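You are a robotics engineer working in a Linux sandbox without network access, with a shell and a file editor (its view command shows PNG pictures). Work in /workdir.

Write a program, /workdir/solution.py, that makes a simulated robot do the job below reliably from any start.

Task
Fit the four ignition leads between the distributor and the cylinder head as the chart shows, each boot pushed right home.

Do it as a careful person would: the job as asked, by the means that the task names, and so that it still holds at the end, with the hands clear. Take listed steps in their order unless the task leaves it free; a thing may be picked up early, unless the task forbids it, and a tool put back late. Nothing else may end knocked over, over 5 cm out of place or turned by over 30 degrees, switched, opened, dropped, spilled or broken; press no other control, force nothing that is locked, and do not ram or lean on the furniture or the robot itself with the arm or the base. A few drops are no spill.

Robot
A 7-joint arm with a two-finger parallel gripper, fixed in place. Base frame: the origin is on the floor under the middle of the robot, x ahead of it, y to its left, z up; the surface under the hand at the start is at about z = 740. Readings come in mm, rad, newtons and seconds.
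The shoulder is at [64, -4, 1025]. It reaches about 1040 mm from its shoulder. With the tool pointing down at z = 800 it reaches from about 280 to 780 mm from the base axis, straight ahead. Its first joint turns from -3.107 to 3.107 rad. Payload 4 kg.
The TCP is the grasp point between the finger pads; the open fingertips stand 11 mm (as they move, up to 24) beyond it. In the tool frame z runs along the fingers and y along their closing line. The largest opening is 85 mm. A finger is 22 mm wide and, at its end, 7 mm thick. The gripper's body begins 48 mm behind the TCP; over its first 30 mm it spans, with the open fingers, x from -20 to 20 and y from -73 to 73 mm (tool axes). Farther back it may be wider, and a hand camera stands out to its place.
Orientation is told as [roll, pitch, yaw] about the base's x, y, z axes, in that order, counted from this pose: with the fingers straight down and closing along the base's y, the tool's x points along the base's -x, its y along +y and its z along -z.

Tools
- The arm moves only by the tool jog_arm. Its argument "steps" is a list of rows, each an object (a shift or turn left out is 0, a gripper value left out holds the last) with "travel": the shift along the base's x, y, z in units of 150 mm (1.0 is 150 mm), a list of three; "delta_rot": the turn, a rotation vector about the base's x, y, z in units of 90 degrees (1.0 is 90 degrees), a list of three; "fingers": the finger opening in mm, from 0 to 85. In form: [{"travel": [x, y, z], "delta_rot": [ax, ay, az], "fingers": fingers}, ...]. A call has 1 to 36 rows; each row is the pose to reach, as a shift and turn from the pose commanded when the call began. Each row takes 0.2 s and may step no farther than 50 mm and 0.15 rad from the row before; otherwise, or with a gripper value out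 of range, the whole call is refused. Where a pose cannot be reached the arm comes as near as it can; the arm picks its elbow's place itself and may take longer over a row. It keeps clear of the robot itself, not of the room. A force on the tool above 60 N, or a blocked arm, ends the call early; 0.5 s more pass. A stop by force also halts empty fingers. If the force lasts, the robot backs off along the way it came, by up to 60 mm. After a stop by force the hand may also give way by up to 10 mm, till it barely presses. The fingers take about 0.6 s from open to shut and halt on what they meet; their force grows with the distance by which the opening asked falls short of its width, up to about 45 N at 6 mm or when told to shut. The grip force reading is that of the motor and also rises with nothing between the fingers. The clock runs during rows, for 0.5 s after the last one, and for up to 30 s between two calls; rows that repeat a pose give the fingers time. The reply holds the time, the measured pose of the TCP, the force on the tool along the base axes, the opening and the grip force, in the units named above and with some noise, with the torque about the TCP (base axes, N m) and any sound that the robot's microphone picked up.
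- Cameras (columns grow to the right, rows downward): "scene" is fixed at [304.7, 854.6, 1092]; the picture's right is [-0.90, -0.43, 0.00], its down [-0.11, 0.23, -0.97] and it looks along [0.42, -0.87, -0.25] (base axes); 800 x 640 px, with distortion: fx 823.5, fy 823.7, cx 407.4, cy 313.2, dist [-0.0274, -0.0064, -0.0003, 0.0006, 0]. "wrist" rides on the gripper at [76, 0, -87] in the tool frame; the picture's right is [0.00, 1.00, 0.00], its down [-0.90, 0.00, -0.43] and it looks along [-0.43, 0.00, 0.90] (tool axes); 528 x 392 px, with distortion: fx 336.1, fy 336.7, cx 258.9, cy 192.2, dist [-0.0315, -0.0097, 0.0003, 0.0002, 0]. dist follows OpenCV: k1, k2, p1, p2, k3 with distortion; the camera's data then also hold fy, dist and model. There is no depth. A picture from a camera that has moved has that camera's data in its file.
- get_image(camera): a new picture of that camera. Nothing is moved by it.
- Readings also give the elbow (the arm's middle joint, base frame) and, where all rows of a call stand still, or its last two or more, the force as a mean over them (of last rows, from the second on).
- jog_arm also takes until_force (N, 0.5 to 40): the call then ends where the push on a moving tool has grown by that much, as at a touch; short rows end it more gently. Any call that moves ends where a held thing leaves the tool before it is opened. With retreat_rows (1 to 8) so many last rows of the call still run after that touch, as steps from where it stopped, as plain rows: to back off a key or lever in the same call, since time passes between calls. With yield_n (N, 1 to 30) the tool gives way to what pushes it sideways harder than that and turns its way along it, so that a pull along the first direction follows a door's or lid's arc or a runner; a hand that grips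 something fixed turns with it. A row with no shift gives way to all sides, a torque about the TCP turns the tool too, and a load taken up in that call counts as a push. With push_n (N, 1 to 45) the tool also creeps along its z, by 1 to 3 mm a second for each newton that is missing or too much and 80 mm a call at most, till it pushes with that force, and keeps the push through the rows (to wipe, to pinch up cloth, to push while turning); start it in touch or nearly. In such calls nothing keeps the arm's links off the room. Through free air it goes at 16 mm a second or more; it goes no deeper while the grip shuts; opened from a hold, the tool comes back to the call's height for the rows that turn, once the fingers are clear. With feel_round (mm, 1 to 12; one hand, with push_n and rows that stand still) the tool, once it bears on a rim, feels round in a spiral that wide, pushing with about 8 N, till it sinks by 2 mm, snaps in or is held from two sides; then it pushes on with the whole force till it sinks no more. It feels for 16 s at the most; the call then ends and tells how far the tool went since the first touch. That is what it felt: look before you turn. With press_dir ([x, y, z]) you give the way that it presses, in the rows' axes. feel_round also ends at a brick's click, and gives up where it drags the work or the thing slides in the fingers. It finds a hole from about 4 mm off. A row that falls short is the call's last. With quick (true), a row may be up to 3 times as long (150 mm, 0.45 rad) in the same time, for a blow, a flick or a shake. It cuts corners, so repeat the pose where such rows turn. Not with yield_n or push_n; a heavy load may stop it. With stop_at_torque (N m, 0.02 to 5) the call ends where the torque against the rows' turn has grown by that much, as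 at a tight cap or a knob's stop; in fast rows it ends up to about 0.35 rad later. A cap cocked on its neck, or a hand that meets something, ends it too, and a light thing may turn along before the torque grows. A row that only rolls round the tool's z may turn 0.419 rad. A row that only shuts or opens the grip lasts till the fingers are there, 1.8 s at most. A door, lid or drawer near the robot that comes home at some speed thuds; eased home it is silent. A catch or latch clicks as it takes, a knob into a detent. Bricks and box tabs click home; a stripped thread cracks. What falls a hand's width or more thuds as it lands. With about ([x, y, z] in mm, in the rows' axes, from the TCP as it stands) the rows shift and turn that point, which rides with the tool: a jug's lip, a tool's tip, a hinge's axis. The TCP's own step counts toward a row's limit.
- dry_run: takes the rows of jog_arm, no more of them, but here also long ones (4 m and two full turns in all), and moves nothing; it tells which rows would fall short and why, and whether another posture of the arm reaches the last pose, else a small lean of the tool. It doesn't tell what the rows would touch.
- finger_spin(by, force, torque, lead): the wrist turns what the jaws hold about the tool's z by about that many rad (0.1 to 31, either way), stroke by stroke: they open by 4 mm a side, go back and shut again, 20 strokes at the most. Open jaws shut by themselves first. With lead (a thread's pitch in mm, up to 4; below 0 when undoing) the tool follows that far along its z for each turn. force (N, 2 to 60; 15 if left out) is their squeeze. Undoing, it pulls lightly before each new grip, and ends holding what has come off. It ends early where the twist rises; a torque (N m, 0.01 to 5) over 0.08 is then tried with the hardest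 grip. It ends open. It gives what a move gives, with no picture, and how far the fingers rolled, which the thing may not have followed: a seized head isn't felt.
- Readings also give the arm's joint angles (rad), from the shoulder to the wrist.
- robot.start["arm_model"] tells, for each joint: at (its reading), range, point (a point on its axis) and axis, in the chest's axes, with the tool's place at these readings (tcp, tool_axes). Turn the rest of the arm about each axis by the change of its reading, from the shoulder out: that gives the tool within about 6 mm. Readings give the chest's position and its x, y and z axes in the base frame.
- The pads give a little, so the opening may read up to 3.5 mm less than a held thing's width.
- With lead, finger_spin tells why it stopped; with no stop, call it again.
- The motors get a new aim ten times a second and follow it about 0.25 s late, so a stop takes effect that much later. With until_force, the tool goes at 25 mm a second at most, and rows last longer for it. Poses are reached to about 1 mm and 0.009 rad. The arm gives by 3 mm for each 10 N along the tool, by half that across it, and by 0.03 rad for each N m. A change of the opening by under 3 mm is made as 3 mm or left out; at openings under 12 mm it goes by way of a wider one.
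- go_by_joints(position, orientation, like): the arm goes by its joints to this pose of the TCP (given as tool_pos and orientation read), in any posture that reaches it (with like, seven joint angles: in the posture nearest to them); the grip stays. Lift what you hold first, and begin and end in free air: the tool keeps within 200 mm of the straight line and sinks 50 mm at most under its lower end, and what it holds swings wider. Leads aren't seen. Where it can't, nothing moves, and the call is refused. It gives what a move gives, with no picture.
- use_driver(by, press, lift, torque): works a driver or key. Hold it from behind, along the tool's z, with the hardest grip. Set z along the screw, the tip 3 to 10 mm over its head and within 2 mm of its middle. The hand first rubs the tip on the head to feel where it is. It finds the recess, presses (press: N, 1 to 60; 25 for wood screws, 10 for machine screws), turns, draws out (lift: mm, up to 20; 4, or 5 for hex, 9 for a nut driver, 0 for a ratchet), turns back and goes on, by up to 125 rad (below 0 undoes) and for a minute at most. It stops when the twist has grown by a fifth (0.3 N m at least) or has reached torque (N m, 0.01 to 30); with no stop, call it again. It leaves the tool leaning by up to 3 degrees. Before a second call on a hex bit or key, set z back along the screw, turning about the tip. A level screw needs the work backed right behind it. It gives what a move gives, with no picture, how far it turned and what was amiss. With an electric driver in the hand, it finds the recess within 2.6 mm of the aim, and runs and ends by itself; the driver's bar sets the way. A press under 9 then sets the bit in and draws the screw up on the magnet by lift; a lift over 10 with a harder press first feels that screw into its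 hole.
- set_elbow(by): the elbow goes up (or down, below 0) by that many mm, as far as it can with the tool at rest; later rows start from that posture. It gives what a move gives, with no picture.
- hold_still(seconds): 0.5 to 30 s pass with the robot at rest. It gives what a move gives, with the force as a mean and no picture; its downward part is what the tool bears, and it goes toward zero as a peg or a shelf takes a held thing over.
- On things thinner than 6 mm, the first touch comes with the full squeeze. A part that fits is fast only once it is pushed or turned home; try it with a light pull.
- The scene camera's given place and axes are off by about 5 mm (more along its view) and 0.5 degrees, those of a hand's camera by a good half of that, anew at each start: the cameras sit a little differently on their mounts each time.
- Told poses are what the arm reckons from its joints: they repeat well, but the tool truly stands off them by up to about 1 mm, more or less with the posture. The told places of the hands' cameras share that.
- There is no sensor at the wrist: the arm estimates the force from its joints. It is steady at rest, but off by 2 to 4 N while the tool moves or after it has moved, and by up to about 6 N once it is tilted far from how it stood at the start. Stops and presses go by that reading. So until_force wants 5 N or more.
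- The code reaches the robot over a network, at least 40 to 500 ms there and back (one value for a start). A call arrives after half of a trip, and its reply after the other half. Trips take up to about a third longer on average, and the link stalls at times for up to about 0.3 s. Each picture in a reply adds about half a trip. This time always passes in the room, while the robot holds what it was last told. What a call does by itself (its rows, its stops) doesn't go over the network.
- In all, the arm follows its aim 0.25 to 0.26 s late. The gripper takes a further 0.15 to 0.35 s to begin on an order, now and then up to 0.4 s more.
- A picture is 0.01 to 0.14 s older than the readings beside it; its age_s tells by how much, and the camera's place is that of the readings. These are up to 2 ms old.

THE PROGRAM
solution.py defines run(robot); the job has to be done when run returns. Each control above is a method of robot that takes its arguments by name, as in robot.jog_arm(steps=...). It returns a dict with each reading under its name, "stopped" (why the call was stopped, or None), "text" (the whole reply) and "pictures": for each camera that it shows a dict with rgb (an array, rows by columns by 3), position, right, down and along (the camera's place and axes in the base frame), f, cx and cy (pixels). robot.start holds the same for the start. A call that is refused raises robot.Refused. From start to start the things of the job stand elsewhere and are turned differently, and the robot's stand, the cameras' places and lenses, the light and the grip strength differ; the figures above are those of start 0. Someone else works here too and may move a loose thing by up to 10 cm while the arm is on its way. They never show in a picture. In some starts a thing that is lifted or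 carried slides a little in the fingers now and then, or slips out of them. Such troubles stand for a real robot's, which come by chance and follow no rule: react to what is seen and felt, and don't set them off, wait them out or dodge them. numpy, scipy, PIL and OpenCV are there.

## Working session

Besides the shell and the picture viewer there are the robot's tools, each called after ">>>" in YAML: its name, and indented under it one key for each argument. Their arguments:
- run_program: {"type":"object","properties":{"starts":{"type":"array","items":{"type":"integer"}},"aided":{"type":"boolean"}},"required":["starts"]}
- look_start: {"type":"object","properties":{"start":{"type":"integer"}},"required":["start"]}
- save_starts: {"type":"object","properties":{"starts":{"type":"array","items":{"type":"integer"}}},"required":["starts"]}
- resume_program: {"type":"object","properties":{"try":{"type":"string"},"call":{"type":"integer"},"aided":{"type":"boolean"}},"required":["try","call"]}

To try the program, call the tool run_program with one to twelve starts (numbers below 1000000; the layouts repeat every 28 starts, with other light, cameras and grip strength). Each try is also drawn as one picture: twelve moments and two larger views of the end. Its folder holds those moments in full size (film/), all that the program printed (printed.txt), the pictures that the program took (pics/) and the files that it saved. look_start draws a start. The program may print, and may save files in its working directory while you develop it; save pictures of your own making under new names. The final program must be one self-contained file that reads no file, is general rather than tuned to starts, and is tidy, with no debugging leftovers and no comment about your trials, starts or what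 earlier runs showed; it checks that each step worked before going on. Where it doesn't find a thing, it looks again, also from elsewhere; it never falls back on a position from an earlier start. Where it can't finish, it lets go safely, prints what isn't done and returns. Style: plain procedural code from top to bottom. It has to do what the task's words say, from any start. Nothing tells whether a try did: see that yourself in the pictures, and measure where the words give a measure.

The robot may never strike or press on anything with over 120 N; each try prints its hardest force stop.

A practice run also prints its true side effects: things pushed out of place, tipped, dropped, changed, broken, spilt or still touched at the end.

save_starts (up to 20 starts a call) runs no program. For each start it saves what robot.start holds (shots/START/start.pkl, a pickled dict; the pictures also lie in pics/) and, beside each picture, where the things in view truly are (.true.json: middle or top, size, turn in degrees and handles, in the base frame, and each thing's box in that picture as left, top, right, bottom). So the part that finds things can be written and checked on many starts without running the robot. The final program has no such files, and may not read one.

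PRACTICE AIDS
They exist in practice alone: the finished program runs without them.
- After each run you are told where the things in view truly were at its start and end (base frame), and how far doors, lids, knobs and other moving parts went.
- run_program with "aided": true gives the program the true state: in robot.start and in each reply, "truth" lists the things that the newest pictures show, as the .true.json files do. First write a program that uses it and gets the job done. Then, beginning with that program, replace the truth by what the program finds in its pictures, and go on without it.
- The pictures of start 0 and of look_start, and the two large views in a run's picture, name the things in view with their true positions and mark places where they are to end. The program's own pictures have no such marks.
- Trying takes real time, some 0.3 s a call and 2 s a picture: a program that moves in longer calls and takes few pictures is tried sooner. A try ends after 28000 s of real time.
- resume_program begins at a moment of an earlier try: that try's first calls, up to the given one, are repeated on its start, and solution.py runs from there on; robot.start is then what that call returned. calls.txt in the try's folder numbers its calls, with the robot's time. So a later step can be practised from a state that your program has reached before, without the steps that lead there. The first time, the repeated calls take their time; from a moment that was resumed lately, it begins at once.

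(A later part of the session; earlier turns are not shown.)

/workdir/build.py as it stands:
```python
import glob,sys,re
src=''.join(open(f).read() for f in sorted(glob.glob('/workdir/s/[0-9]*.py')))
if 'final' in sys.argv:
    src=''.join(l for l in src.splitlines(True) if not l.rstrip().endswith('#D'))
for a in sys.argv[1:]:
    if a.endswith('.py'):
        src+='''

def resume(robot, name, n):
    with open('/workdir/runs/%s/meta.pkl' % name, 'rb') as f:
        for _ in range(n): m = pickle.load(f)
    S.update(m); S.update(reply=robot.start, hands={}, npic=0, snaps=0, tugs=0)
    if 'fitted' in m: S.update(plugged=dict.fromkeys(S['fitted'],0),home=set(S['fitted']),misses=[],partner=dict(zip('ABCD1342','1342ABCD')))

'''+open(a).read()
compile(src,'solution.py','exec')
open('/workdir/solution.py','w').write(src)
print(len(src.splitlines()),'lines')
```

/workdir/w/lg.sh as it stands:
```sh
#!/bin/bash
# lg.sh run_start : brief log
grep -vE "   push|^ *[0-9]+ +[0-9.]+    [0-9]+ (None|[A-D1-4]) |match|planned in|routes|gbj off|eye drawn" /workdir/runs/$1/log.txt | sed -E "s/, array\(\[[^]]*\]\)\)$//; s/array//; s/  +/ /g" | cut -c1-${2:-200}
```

>>> run_program:
  starts: [20,48,76,104,132,160,188,216,181]
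  aided: true

```text
start 20: the program ran to its end; ended at 1206 s after 650 calls; force stops 0; side effects: none; picture: runs/030_start20/film.png
truly, at the start (base frame, mm): ignition lead middle [683.0, 235.0, 755.0]; ignition lead boot middle [539.0, 221.0, 747.0], turned 89.0 degrees; ignition lead boot middle [808.0, 214.0, 748.0], turned 76.0 degrees; ignition lead middle [648.0, 402.0, 744.0]; ignition lead boot middle [519.0, 366.0, 747.0], turned 95.0 degrees; ignition lead boot middle [782.0, 390.0, 747.0], turned 95.0 degrees; ignition lead middle [658.0, -68.0, 744.0]; ignition lead boot middle [534.0, -17.0, 747.0], turned 78.0 degrees; ignition lead boot middle [792.0, -71.0, 747.0], turned 78.0 degrees; ignition lead middle [731.0, -234.0, 744.0]; ignition lead boot middle [596.0, -240.0, 747.0], turned 103.0 degrees; ignition lead boot middle [853.0, -179.0, 747.0], turned 103.0 degrees
truly, at the end (base frame, mm): ignition lead middle [635.0, 33.0, 869.0]; ignition lead boot middle [724.0, 8.0, 815.0], turned 146.0 degrees; ignition lead boot middle [567.0, 82.0, 809.0], turned -164.0 degrees; ignition lead middle [697.0, 164.0, 866.0]; ignition lead boot middle [724.0, 212.0, 815.0], turned -129.0 degrees; ignition lead boot middle [623.0, 138.0, 809.0], turned -38.0 degrees; ignition lead middle [642.0, 123.0, 861.0]; ignition lead boot middle [567.0, 138.0, 809.0], turned -7.0 degrees; ignition lead boot middle [724.0, 143.0, 815.0], turned -119.0 degrees; ignition lead middle [681.0, 102.0, 848.0]; ignition lead boot middle [623.0, 82.0, 809.0], turned 68.0 degrees; ignition lead boot middle [724.0, 76.0, 815.0], turned -89.0 degrees
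Lead A-1 is fitted.
Lead B-3 is fitted.
Lead C-4 is fitted.
Lead D-2 is fitted.

start 48: the program ran to its end; ended at 1247 s after 645 calls; force stops 0; side effects: none; picture: runs/030_start48/film.png
truly, at the start (base frame, mm): ignition lead middle [683.0, 235.0, 755.0]; ignition lead boot middle [539.0, 221.0, 747.0], turned 89.0 degrees; ignition lead boot middle [808.0, 214.0, 748.0], turned 76.0 degrees; ignition lead middle [648.0, 402.0, 744.0]; ignition lead boot middle [519.0, 366.0, 747.0], turned 95.0 degrees; ignition lead boot middle [782.0, 390.0, 747.0], turned 95.0 degrees; ignition lead middle [658.0, -68.0, 744.0]; ignition lead boot middle [534.0, -17.0, 747.0], turned 78.0 degrees; ignition lead middle [731.0, -234.0, 744.0]; ignition lead boot middle [596.0, -240.0, 747.0], turned 103.0 degrees; ignition lead boot middle [853.0, -179.0, 747.0], turned 103.0 degrees
truly, at the end (base frame, mm): ignition lead middle [634.0, 32.0, 870.0]; ignition lead boot middle [724.0, 8.0, 815.0], turned 178.0 degrees; ignition lead boot middle [567.0, 82.0, 809.0], turned -162.0 degrees; ignition lead middle [697.0, 164.0, 867.0]; ignition lead boot middle [724.0, 212.0, 815.0], turned -125.0 degrees; ignition lead boot middle [623.0, 138.0, 809.0], turned -38.0 degrees; ignition lead middle [642.0, 122.0, 861.0]; ignition lead boot middle [567.0, 138.0, 809.0], turned -7.0 degrees; ignition lead boot middle [724.0, 143.0, 815.0], turned -116.0 degrees; ignition lead middle [690.0, 102.0, 872.0]; ignition lead boot middle [623.0, 82.0, 809.0], turned 68.0 degrees; ignition lead boot middle [724.0, 76.0, 815.0], turned -108.0 degrees
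Lead A-1 is fitted.
Lead B-3 is fitted.
Lead C-4 is fitted.
Lead D-2 is fitted.

start 76: the program ran to its end; ended at 1352 s after 705 calls; force stops 0; side effects: none; picture: runs/030_start76/film.png
truly, at the start (base frame, mm): ignition lead middle [683.0, 235.0, 755.0]; ignition lead boot middle [539.0, 221.0, 747.0], turned 89.0 degrees; ignition lead boot middle [808.0, 214.0, 748.0], turned 76.0 degrees; ignition lead middle [648.0, 402.0, 744.0]; ignition lead boot middle [519.0, 366.0, 747.0], turned 95.0 degrees; ignition lead boot middle [782.0, 390.0, 747.0], turned 95.0 degrees; ignition lead middle [658.0, -68.0, 744.0]; ignition lead boot middle [534.0, -17.0, 747.0], turned 78.0 degrees; ignition lead boot middle [792.0, -71.0, 747.0], turned 78.0 degrees; ignition lead middle [731.0, -234.0, 744.0]; ignition lead boot middle [596.0, -240.0, 747.0], turned 103.0 degrees; ignition lead boot middle [853.0, -179.0, 747.0], turned 103.0 degrees
truly, at the end (base frame, mm): ignition lead middle [635.0, 33.0, 869.0]; ignition lead boot middle [724.0, 8.0, 815.0], turned 130.0 degrees; ignition lead boot middle [567.0, 82.0, 809.0], turned -163.0 degrees; ignition lead middle [697.0, 164.0, 866.0]; ignition lead boot middle [724.0, 212.0, 815.0], turned -129.0 degrees; ignition lead boot middle [623.0, 138.0, 809.0], turned -38.0 degrees; ignition lead middle [641.0, 123.0, 860.0]; ignition lead boot middle [567.0, 138.0, 809.0], turned -6.0 degrees; ignition lead boot middle [724.0, 144.0, 815.0], turned -115.0 degrees; ignition lead middle [683.0, 106.0, 854.0]; ignition lead boot middle [623.0, 82.0, 809.0], turned 68.0 degrees; ignition lead boot middle [724.0, 76.0, 815.0], turned -93.0 degrees
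Lead A-1 is fitted.
Lead B-3 is fitted.
Lead C-4 is fitted.
Lead D-2 is fitted.

start 104: the program ran to its end; ended at 1755 s after 961 calls; force stops 0; side effects: none; picture: runs/030_start104/film.png
truly, at the start (base frame, mm): ignition lead middle [683.0, 235.0, 755.0]; ignition lead boot middle [539.0, 221.0, 747.0], turned 89.0 degrees; ignition lead boot middle [808.0, 214.0, 748.0], turned 76.0 degrees; ignition lead middle [648.0, 402.0, 744.0]; ignition lead boot middle [519.0, 366.0, 747.0], turned 95.0 degrees; ignition lead boot middle [782.0, 390.0, 747.0], turned 95.0 degrees; ignition lead middle [658.0, -68.0, 744.0]; ignition lead boot middle [534.0, -17.0, 747.0], turned 78.0 degrees; ignition lead boot middle [792.0, -71.0, 747.0], turned 78.0 degrees; ignition lead middle [731.0, -234.0, 744.0]; ignition lead boot middle [596.0, -240.0, 747.0], turned 103.0 degrees; ignition lead boot middle [853.0, -179.0, 747.0], turned 103.0 degrees
truly, at the end (base frame, mm): ignition lead middle [635.0, 38.0, 853.0]; ignition lead boot middle [724.0, 8.0, 815.0], turned 68.0 degrees; ignition lead boot middle [567.0, 82.0, 809.0], turned 177.0 degrees; ignition lead middle [696.0, 165.0, 868.0]; ignition lead boot middle [724.0, 212.0, 815.0], turned -122.0 degrees; ignition lead boot middle [623.0, 138.0, 809.0], turned -38.0 degrees; ignition lead middle [641.0, 122.0, 861.0]; ignition lead boot middle [567.0, 138.0, 809.0], turned -7.0 degrees; ignition lead boot middle [724.0, 143.0, 815.0], turned -115.0 degrees; ignition lead middle [690.0, 102.0, 873.0]; ignition lead boot middle [623.0, 82.0, 809.0], turned 69.0 degrees; ignition lead boot middle [724.0, 76.0, 815.0], turned -111.0 degrees
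Lead A-1 is fitted.
Lead B-3 is fitted.
Lead C-4 is fitted.
Lead D-2 is fitted.

start 132: the program ran to its end; ended at 1338 s after 688 calls; force stops 0; side effects: none; picture: runs/030_start132/film.png
truly, at the start (base frame, mm): ignition lead middle [683.0, 235.0, 755.0]; ignition lead boot middle [539.0, 221.0, 747.0], turned 89.0 degrees; ignition lead boot middle [808.0, 214.0, 748.0], turned 76.0 degrees; ignition lead middle [648.0, 402.0, 744.0]; ignition lead boot middle [519.0, 366.0, 747.0], turned 95.0 degrees; ignition lead boot middle [782.0, 390.0, 747.0], turned 95.0 degrees; ignition lead middle [658.0, -68.0, 744.0]; ignition lead boot middle [534.0, -17.0, 747.0], turned 78.0 degrees; ignition lead boot middle [792.0, -71.0, 747.0], turned 78.0 degrees; ignition lead middle [731.0, -234.0, 744.0]; ignition lead boot middle [596.0, -240.0, 747.0], turned 103.0 degrees; ignition lead boot middle [853.0, -179.0, 747.0], turned 103.0 degrees
truly, at the end (base frame, mm): ignition lead middle [636.0, 30.0, 871.0]; ignition lead boot middle [724.0, 8.0, 815.0], turned -169.0 degrees; ignition lead boot middle [567.0, 82.0, 809.0], turned -143.0 degrees; ignition lead middle [697.0, 165.0, 868.0]; ignition lead boot middle [724.0, 212.0, 815.0], turned -85.0 degrees; ignition lead boot middle [623.0, 138.0, 809.0], turned -38.0 degrees; ignition lead middle [642.0, 121.0, 865.0]; ignition lead boot middle [567.0, 138.0, 809.0], turned -7.0 degrees; ignition lead boot middle [724.0, 144.0, 815.0], turned -108.0 degrees; ignition lead middle [681.0, 95.0, 843.0]; ignition lead boot middle [623.0, 82.0, 809.0], turned 67.0 degrees; ignition lead boot middle [724.0, 76.0, 815.0], turned -90.0 degrees
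Lead A-1 is fitted.
Lead B-3 is fitted.
Lead C-4 is fitted.
Lead D-2 is fitted.

start 160: the program ran to its end; ended at 1394 s after 696 calls; force stops 0; side effects: none; picture: runs/030_start160/film.png
truly, at the start (base frame, mm): ignition lead middle [683.0, 235.0, 755.0]; ignition lead boot middle [539.0, 221.0, 747.0], turned 89.0 degrees; ignition lead boot middle [808.0, 214.0, 748.0], turned 76.0 degrees; ignition lead middle [648.0, 402.0, 744.0]; ignition lead boot middle [519.0, 366.0, 747.0], turned 95.0 degrees; ignition lead boot middle [782.0, 390.0, 747.0], turned 95.0 degrees; ignition lead middle [658.0, -68.0, 744.0]; ignition lead boot middle [534.0, -17.0, 747.0], turned 78.0 degrees; ignition lead boot middle [792.0, -71.0, 747.0], turned 78.0 degrees; ignition lead middle [731.0, -234.0, 744.0]; ignition lead boot middle [596.0, -240.0, 747.0], turned 103.0 degrees; ignition lead boot middle [853.0, -179.0, 747.0], turned 103.0 degrees
truly, at the end (base frame, mm): ignition lead middle [638.0, 33.0, 871.0]; ignition lead boot middle [724.0, 8.0, 815.0], turned 116.0 degrees; ignition lead boot middle [567.0, 81.0, 809.0], turned -144.0 degrees; ignition lead middle [697.0, 164.0, 868.0]; ignition lead boot middle [724.0, 212.0, 815.0], turned -127.0 degrees; ignition lead boot middle [623.0, 138.0, 809.0], turned -39.0 degrees; ignition lead middle [641.0, 121.0, 861.0]; ignition lead boot middle [567.0, 138.0, 809.0], turned -7.0 degrees; ignition lead boot middle [724.0, 143.0, 815.0], turned -114.0 degrees; ignition lead middle [690.0, 102.0, 873.0]; ignition lead boot middle [623.0, 82.0, 809.0], turned 68.0 degrees; ignition lead boot middle [724.0, 76.0, 815.0], turned -111.0 degrees
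Lead A-1 is fitted.
Lead B-3 is fitted.
Lead C-4 is fitted.
Lead D-2 is fitted.

start 188: the program ran to its end; ended at 1171 s after 653 calls; force stops 0; side effects: none; picture: runs/030_start188/film.png
truly, at the start (base frame, mm): ignition lead middle [683.0, 235.0, 755.0]; ignition lead boot middle [539.0, 221.0, 747.0], turned 89.0 degrees; ignition lead boot middle [807.0, 215.0, 748.0], turned 76.0 degrees; ignition lead middle [648.0, 402.0, 744.0]; ignition lead boot middle [519.0, 366.0, 747.0], turned 95.0 degrees; ignition lead boot middle [782.0, 391.0, 747.0], turned 95.0 degrees; ignition lead middle [658.0, -68.0, 744.0]; ignition lead boot middle [534.0, -17.0, 747.0], turned 78.0 degrees; ignition lead boot middle [792.0, -71.0, 747.0], turned 78.0 degrees; ignition lead middle [731.0, -234.0, 744.0]; ignition lead boot middle [596.0, -240.0, 747.0], turned 103.0 degrees; ignition lead boot middle [853.0, -179.0, 747.0], turned 103.0 degrees
truly, at the end (base frame, mm): ignition lead middle [638.0, 32.0, 871.0]; ignition lead boot middle [724.0, 8.0, 815.0], turned 125.0 degrees; ignition lead boot middle [568.0, 82.0, 809.0], turned -146.0 degrees; ignition lead middle [697.0, 164.0, 864.0]; ignition lead boot middle [724.0, 212.0, 815.0], turned -127.0 degrees; ignition lead boot middle [623.0, 138.0, 809.0], turned -38.0 degrees; ignition lead middle [642.0, 122.0, 863.0]; ignition lead boot middle [567.0, 138.0, 809.0], turned -7.0 degrees; ignition lead boot middle [724.0, 144.0, 815.0], turned -113.0 degrees; ignition lead middle [681.0, 100.0, 846.0]; ignition lead boot middle [623.0, 82.0, 809.0], turned 67.0 degrees; ignition lead boot middle [724.0, 76.0, 815.0], turned -89.0 degrees
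Lead A-1 is fitted.
Lead B-3 is fitted.
Lead C-4 is fitted.
Lead D-2 is fitted.

start 216: the program ran to its end; ended at 1416 s after 690 calls; force stops 0; side effects: none; picture: runs/030_start216/film.png
truly, at the start (base frame, mm): ignition lead middle [683.0, 235.0, 755.0]; ignition lead boot middle [539.0, 221.0, 747.0], turned 89.0 degrees; ignition lead boot middle [807.0, 215.0, 748.0], turned 76.0 degrees; ignition lead middle [648.0, 402.0, 744.0]; ignition lead boot middle [519.0, 366.0, 747.0], turned 95.0 degrees; ignition lead boot middle [782.0, 391.0, 747.0], turned 95.0 degrees; ignition lead middle [658.0, -68.0, 744.0]; ignition lead boot middle [534.0, -17.0, 747.0], turned 78.0 degrees; ignition lead middle [731.0, -234.0, 744.0]; ignition lead boot middle [596.0, -240.0, 747.0], turned 103.0 degrees; ignition lead boot middle [853.0, -179.0, 747.0], turned 103.0 degrees
truly, at the end (base frame, mm): ignition lead middle [635.0, 33.0, 869.0]; ignition lead boot middle [724.0, 8.0, 815.0], turned 135.0 degrees; ignition lead boot middle [567.0, 82.0, 809.0], turned -167.0 degrees; ignition lead middle [697.0, 164.0, 867.0]; ignition lead boot middle [724.0, 212.0, 815.0], turned -129.0 degrees; ignition lead boot middle [623.0, 138.0, 809.0], turned -38.0 degrees; ignition lead middle [641.0, 122.0, 861.0]; ignition lead boot middle [567.0, 138.0, 809.0], turned -7.0 degrees; ignition lead boot middle [724.0, 144.0, 815.0], turned -115.0 degrees; ignition lead middle [690.0, 102.0, 872.0]; ignition lead boot middle [623.0, 82.0, 809.0], turned 67.0 degrees; ignition lead boot middle [724.0, 76.0, 815.0], turned -108.0 degrees
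Lead A-1 is fitted.
Lead B-3 is fitted.
Lead C-4 is fitted.
Lead D-2 is fitted.

start 181: the program ran to its end; ended at 1038 s after 620 calls; force stops 0; side effects: none; picture: runs/030_start181/film.png
truly, at the start (base frame, mm): ignition lead middle [624.0, 127.0, 749.0]; ignition lead boot middle [492.0, 92.0, 748.0], turned 97.0 degrees; ignition lead boot middle [759.0, 129.0, 748.0], turned 99.0 degrees; ignition lead middle [672.0, 306.0, 744.0]; ignition lead boot middle [552.0, 247.0, 747.0], turned 106.0 degrees; ignition lead boot middle [806.0, 319.0, 747.0], turned 106.0 degrees; ignition lead middle [657.0, -170.0, 753.0]; ignition lead boot middle [518.0, -178.0, 747.0], turned 104.0 degrees; ignition lead boot middle [774.0, -113.0, 747.0], turned 104.0 degrees; ignition lead middle [642.0, -326.0, 744.0]; ignition lead boot middle [508.0, -307.0, 747.0], turned 92.0 degrees; ignition lead boot middle [772.0, -296.0, 747.0], turned 92.0 degrees
truly, at the end (base frame, mm): ignition lead middle [587.0, -114.0, 873.0]; ignition lead boot middle [674.0, -142.0, 815.0], turned 77.0 degrees; ignition lead boot middle [517.0, -68.0, 809.0], turned -128.0 degrees; ignition lead middle [647.0, 14.0, 865.0]; ignition lead boot middle [674.0, 62.0, 815.0], turned -116.0 degrees; ignition lead boot middle [573.0, -12.0, 809.0], turned -39.0 degrees; ignition lead middle [613.0, -100.0, 860.0]; ignition lead boot middle [573.0, -68.0, 809.0], turned 51.0 degrees; ignition lead boot middle [674.0, -74.0, 815.0], turned -122.0 degrees; ignition lead middle [602.0, 7.0, 869.0]; ignition lead boot middle [674.0, -6.0, 815.0], turned 164.0 degrees; ignition lead boot middle [517.0, -12.0, 809.0], turned 83.0 degrees
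Lead A-1 is fitted.
Lead B-3 is fitted.
Lead C-4 is fitted.
Lead D-2 is fitted.
```

```bash
cd /workdir && python3 w/sm.py 030; bash w/lg.sh 030_start104 170 | tail -75 | grep -vE "heights|at \[|shut|pre "
```

```text
030_start20 1197.9 s 4 fitted | A@42 k35/6=1 21N | 1@110 k35/11=1 25N | D@188 k75f/6=1 20N | 2@253 k45/6=3 23N | B@327 k75f/6=4 refused@340 23N | 3@401 k35/11=2 20N | C@470 NOPLAN SHIFT | C@509 k35/6=5 20N | 4@576 k45/11=1 23N
030_start48 1238.0 s 4 fitted | A@39 k35/6=1 25N | 1@108 k35/11=1 20N | D@178 k75f/6=1 32N | 2@246 k45/6=3 27N | B@321 k75f/6=4 33N | 3@393 k35/11=2 27N short4@437 | C@465 NOPLAN SHIFT | C@504 k35/6=6 34N | 4@572 k35/6=1 24N
030_start76 1344.6 s 4 fitted | A@42 k35/6=1 26N | 1@111 k35/11=1 28N | D@192 k75f/6=1 30N | 2@264 k45/6=3 23N | B@337 NOPLAN SHIFT | B@376 k75f/6=4 25N | 3@447 k35/11=2 24N | C@519 NOPLAN SHIFT | C@558 k35/6=7 23N | 4@629 k35/11=1 23N
030_start104 1746.7 s 4 fitted | A@42 k35/6=1 28N | 1@111 k35/11=1 21N short5@153 | D@181 k75f/6=1 29N | 2@253 k45/6=3 28N | B@330 k75f/6=4 27N | 3@403 k35/11=2 19N | C@472 NOPLAN SHIFT | C@511 k35/6=8 30N | 4@582 NOPLAN | 4@604 NOPLAN | 4@626 NOPLAN | C@648 k45/11=2 short5@666 short5@667 | 4@694 NOPLAN | 4@716 NOPLAN | 4@738 NOPLAN | C@760 k35/11=3 <pop@789> 21N | 4@858 NOPLAN | 4@884 k35/11=1 27N
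030_start132 1329.8 s 4 fitted | A@39 k35/6=1 RIM 29N | 1@122 k35/11=1 30N | D@196 k75f/6=1 slid1.4 27N | 2@267 k45/6=2 20N | B@337 k75f/6=4 33N | 3@412 k35/11=2 22N | C@483 NOPLAN SHIFT | C@522 k35/6=9 30N | 4@592 k55/6=3 slid1.8 RIM 31N
030_start160 1385.3 s 4 fitted | A@42 k35/6=1 21N | 1@109 k35/11=1 21N | D@180 k75f/6=1 26N | 2@251 k45/6=3 30N | B@328 k75f/6=4 25N | 3@400 k35/11=2 28N | C@475 NOPLAN SHIFT | C@514 k35/6=8 | C@546 k35/6=11 37N | 4@620 k35/11=1 26N
030_start181 1031.4 s 4 fitted | A@42 k35/6=1 21N | 1@109 k35/11=0 29N | D@182 k45/6=1 RIM 45N | 2@268 k45/6=3 28N | B@340 k75f/6=2 16N | 3@409 k25/11=1 21N | C@479 k65/6=5 22N | 4@547 k35/11=1 21N
030_start188 1163.1 s 4 fitted | A@39 k35/6=1 25N | 1@108 k35/11=1 26N | D@181 k75f/6=1 30N | 2@253 k45/6=3 23N | B@326 k75f/6=4 25N | 3@397 k35/11=2 21N | C@468 NOPLAN SHIFT | C@507 k35/6=6 29N | 4@581 k35/11=1 23N
030_start216 1407.6 s 4 fitted | A@39 k35/6=1 25N | 1@108 k35/11=1 28N | D@180 k75f/6=1 33N | 2@249 k45/6=3 28N | B@325 NOPLAN SHIFT | B@364 k75f/6=4 28N | 3@436 k35/11=2 26N | C@508 NOPLAN SHIFT | C@547 k35/6=5 32N | 4@618 k35/11=1 22N
582 1100.3 survey [101, 102, 103, 104, 105] 4.1s [0.37, 0.33, 0.28, 0.32, 0.34, 0.28, 0.27, 0.82]
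582 1100.3 ===== 4 0
582 1100.3 plan 4 0 0 None
604 1136.2 survey [106, 107, 108, 109, 110, 111, 112] 3.8s [0.37, 0.31, 0.25, 0.3, 0.28, 0.25, 0.28, 0.78]
604 1136.2 ===== 4 1
604 1136.2 plan 4 0 0 None
626 1170.8 survey [113, 114, 115, 116, 117, 118, 119] 4.8s [0.35, 0.31, 0.28, 0.31, 0.29, 0.25, 0.27, 0.82]
626 1170.8 ===== 4 2
626 1170.8 plan 4 0 0 None
648 1207.0 survey [120, 121, 122, 123, 124, 125, 126] 4.1s [0.36, 0.31, 0.25, 0.29, 0.28, 0.25, 0.28, 0.78]
648 1207.0 ===== C 3
648 1207.0 plan C 3065 2 ('kind (45, False, 11.0) w 28 grip 0.06 static 1.61 carry 0.00 strain 0.05 about -45 swing [554. -42. 740.] lean 225', ([567.14, 81.92, 796.36])
658 1237.3 measure [127, 128] q 0.67 [-0.48 0.09 -0.73] [-0.03 0.01 0. ] 0.85 [566.66 82.01 795.63] [-0.03 0.01 -1. ] ERR [ 0.01 -0.12 -0.38] tilt 2/1 yaw 69/-138.0
658 1237.3 plan C 4076 6 ('kind (45, False, 11.0) w 28 grip 0.36 static 1.87 carry 0.00 strain 0.05 about -54 swing [576. -34. 740.] lean 225', ([566.66, 82.01, 795.63])
663 1248.8 short [-0.38 -2.25 -0.99] [-0. 0. -0.] [-0.31 0.97 -0.01 1.35 -0.7 1.33 -0.77]
666 1251.6 short [ 2.35 -3.47 2.18] [-0. -0. -0.01] [-0.3 0.96 -0.02 1.4 -0.73 1.28 -0.75]
667 1253.0 short [-1.68 4.58 -1.55] [0.01 0.01 0.01] [-0.32 0.97 -0.02 1.35 -0.71 1.33 -0.76]
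694 1292.2 survey [131, 132, 133, 134, 135, 136, 137] 4.7s [0.35, 0.35, 0.27, 0.3, 0.29, 0.25, 0.27, 0.81]
694 1292.2 ===== 4 4
694 1292.2 plan 4 0 0 None
716 1328.8 survey [138, 139, 140, 141, 142, 143, 144] 5.2s [0.37, 0.3, 0.27, 0.3, 0.29, 0.25, 0.28, 0.79]
716 1328.8 ===== 4 5
716 1328.8 plan 4 0 0 None
738 1364.7 survey [145, 146, 147, 148, 149, 150, 151] 5.1s [0.34, 0.34, 0.27, 0.29, 0.3, 0.25, 0.28, 0.81]
738 1364.7 ===== 4 6
738 1364.7 plan 4 0 0 None
760 1401.4 survey [152, 153, 154, 155, 156, 157, 158] 4.7s [0.36, 0.3, 0.26, 0.31, 0.29, 0.25, 0.27, 0.78]
760 1401.4 ===== C 7
760 1401.4 plan C 3279 3 ('kind (35, False, 11.0) w 28 grip 1.60 static 3.20 carry 0.00 strain 0.14 about -65 swing [564. -36. 740.] lean 165', ([567.14, 81.92, 796.36])
771 1427.3 measure [159, 160] q 0.67 [-0.36 -0.3 -0.01] [ 0.02 -0.04 0. ] 0.71 [566.78 81.62 796.34] [ 0.02 -0.04 -1. ] ERR [-0.44 0.17 0.33] tilt 3/1 yaw 22/-139.0
771 1427.3 plan C 4134 2 ('kind (35, False, 11.0) w 28 grip 1.50 static 3.21 carry 0.00 strain 0.11 about -47 swing [554. -47. 740.] lean 165', ([566.78, 81.62, 796.34])
785 1454.0 hand 162 [0.22 0. 0.13] [ 0.01 0. -0.01] 15.6 ERR [-0.31 0.17 0.23] tilt 1/2 yaw 33/-138.0
786 1455.3 pull [-0.52 -0.82 4. ] [-1.9 -2.8 -6.5] -0.05851160169913783
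787 1456.3 pull [-0.64 -0.97 4. ] [ 0.6 0.1 -16.2] -0.10809812025661358
788 1457.4 pull [-0.2 -0.46 4. ] [ 3.2 1.1 -17.7] 3.5157609680861697
789 1458.4 jog: None pop [-3. -0.5 0.8]
789 1458.4 pull [ 0.54 -0.01 4. ] [-3. -0.5 0.8] 15.066878344784755
794 1488.4 hand 163 [-0.06 -0.23 -0.04] [ 0. -0. -0.] 15.6 ERR [0.03 0.48 0.34] tilt 1/1 yaw 65/176.0
806 1500.9 jog: None snap [-2.3 -1.3 21. ]
812 1509.0 press C home [1.8 1. 1.4]
814 1512.1 short [-1.61 -2.09 -2.13] [ 0. 0.01 -0.01] [-0.29 0.88 -1.07 2.21 -1.32 -1.11 -2.23]
819 1520.1 seated C home 0.25
843 1559.6 survey [165, 166, 167, 168, 169, 170, 171] 4.8s [0.33, 0.36, 0.29, 0.29, 0.29, 0.25, 0.27, 0.81]
858 1584.4 survey [172, 173, 174, 175, 176] 3.9s [0.38, 0.35, 0.3, 0.33, 0.34, 0.29, 0.28, 0.83]
858 1584.4 ===== 4 0
858 1584.4 plan 4 0 0 None
884 1627.4 survey [177, 178, 179, 180, 181, 182, 183] 4.9s [0.36, 0.33, 0.27, 0.29, 0.28, 0.25, 0.28, 0.78]
884 1627.4 ===== 4 1
884 1627.4 plan 4 1100 13 ('kind (35, False, 11.0) w 28 grip 0.00 static 0.37 carry 0.06 strain 0.34 about -1 swing 49.0 lean 270', ([ 619.66, -105.76, 752.81])
892 1648.1 measure [184, 185] q 0.82 [ 0.16 -0.32 0.41] [ 0.01 -0.01 0. ] 1.00 [ 619.82 -106.09 753.22] [-0.18 -0.53 -0.83] ERR [ 0.1 -0.23 0.03] tilt 34/34 yaw 162/68.0
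892 1648.1 plan 4 1150 13 ('kind (35, False, 11.0) w 28 grip 0.00 static 0.37 carry 0.06 strain 0.34 about -2 swing 49.0 lean 270', ([ 619.82, -106.09, 753.22])
902 1662.2 hand 187 [-0.13 0.37 -0.07] [ 0. 0. -0.] 14.7 ERR [ 0.61 -0.28 -0.12] tilt 34/34 yaw 162/69.0
906 1674.8 hand 188 [-0.27 0.35 -0.16] [ 0. 0. -0.] 14.7 ERR [ 0.05 0.56 -0.39] tilt 0/1 yaw 180/67.0
922 1693.3 jog: None snap [-2.8 -0.9 26.8]
930 1703.7 press 4 home [2.2 0.4 0.9]
937 1713.6 seated 4 home -0.5
960 1746.7 survey [190, 191, 192, 193, 194, 195, 196] 4.4s [0.35, 0.35, 0.26, 0.3, 0.29, 0.25, 0.27, 0.25]
```

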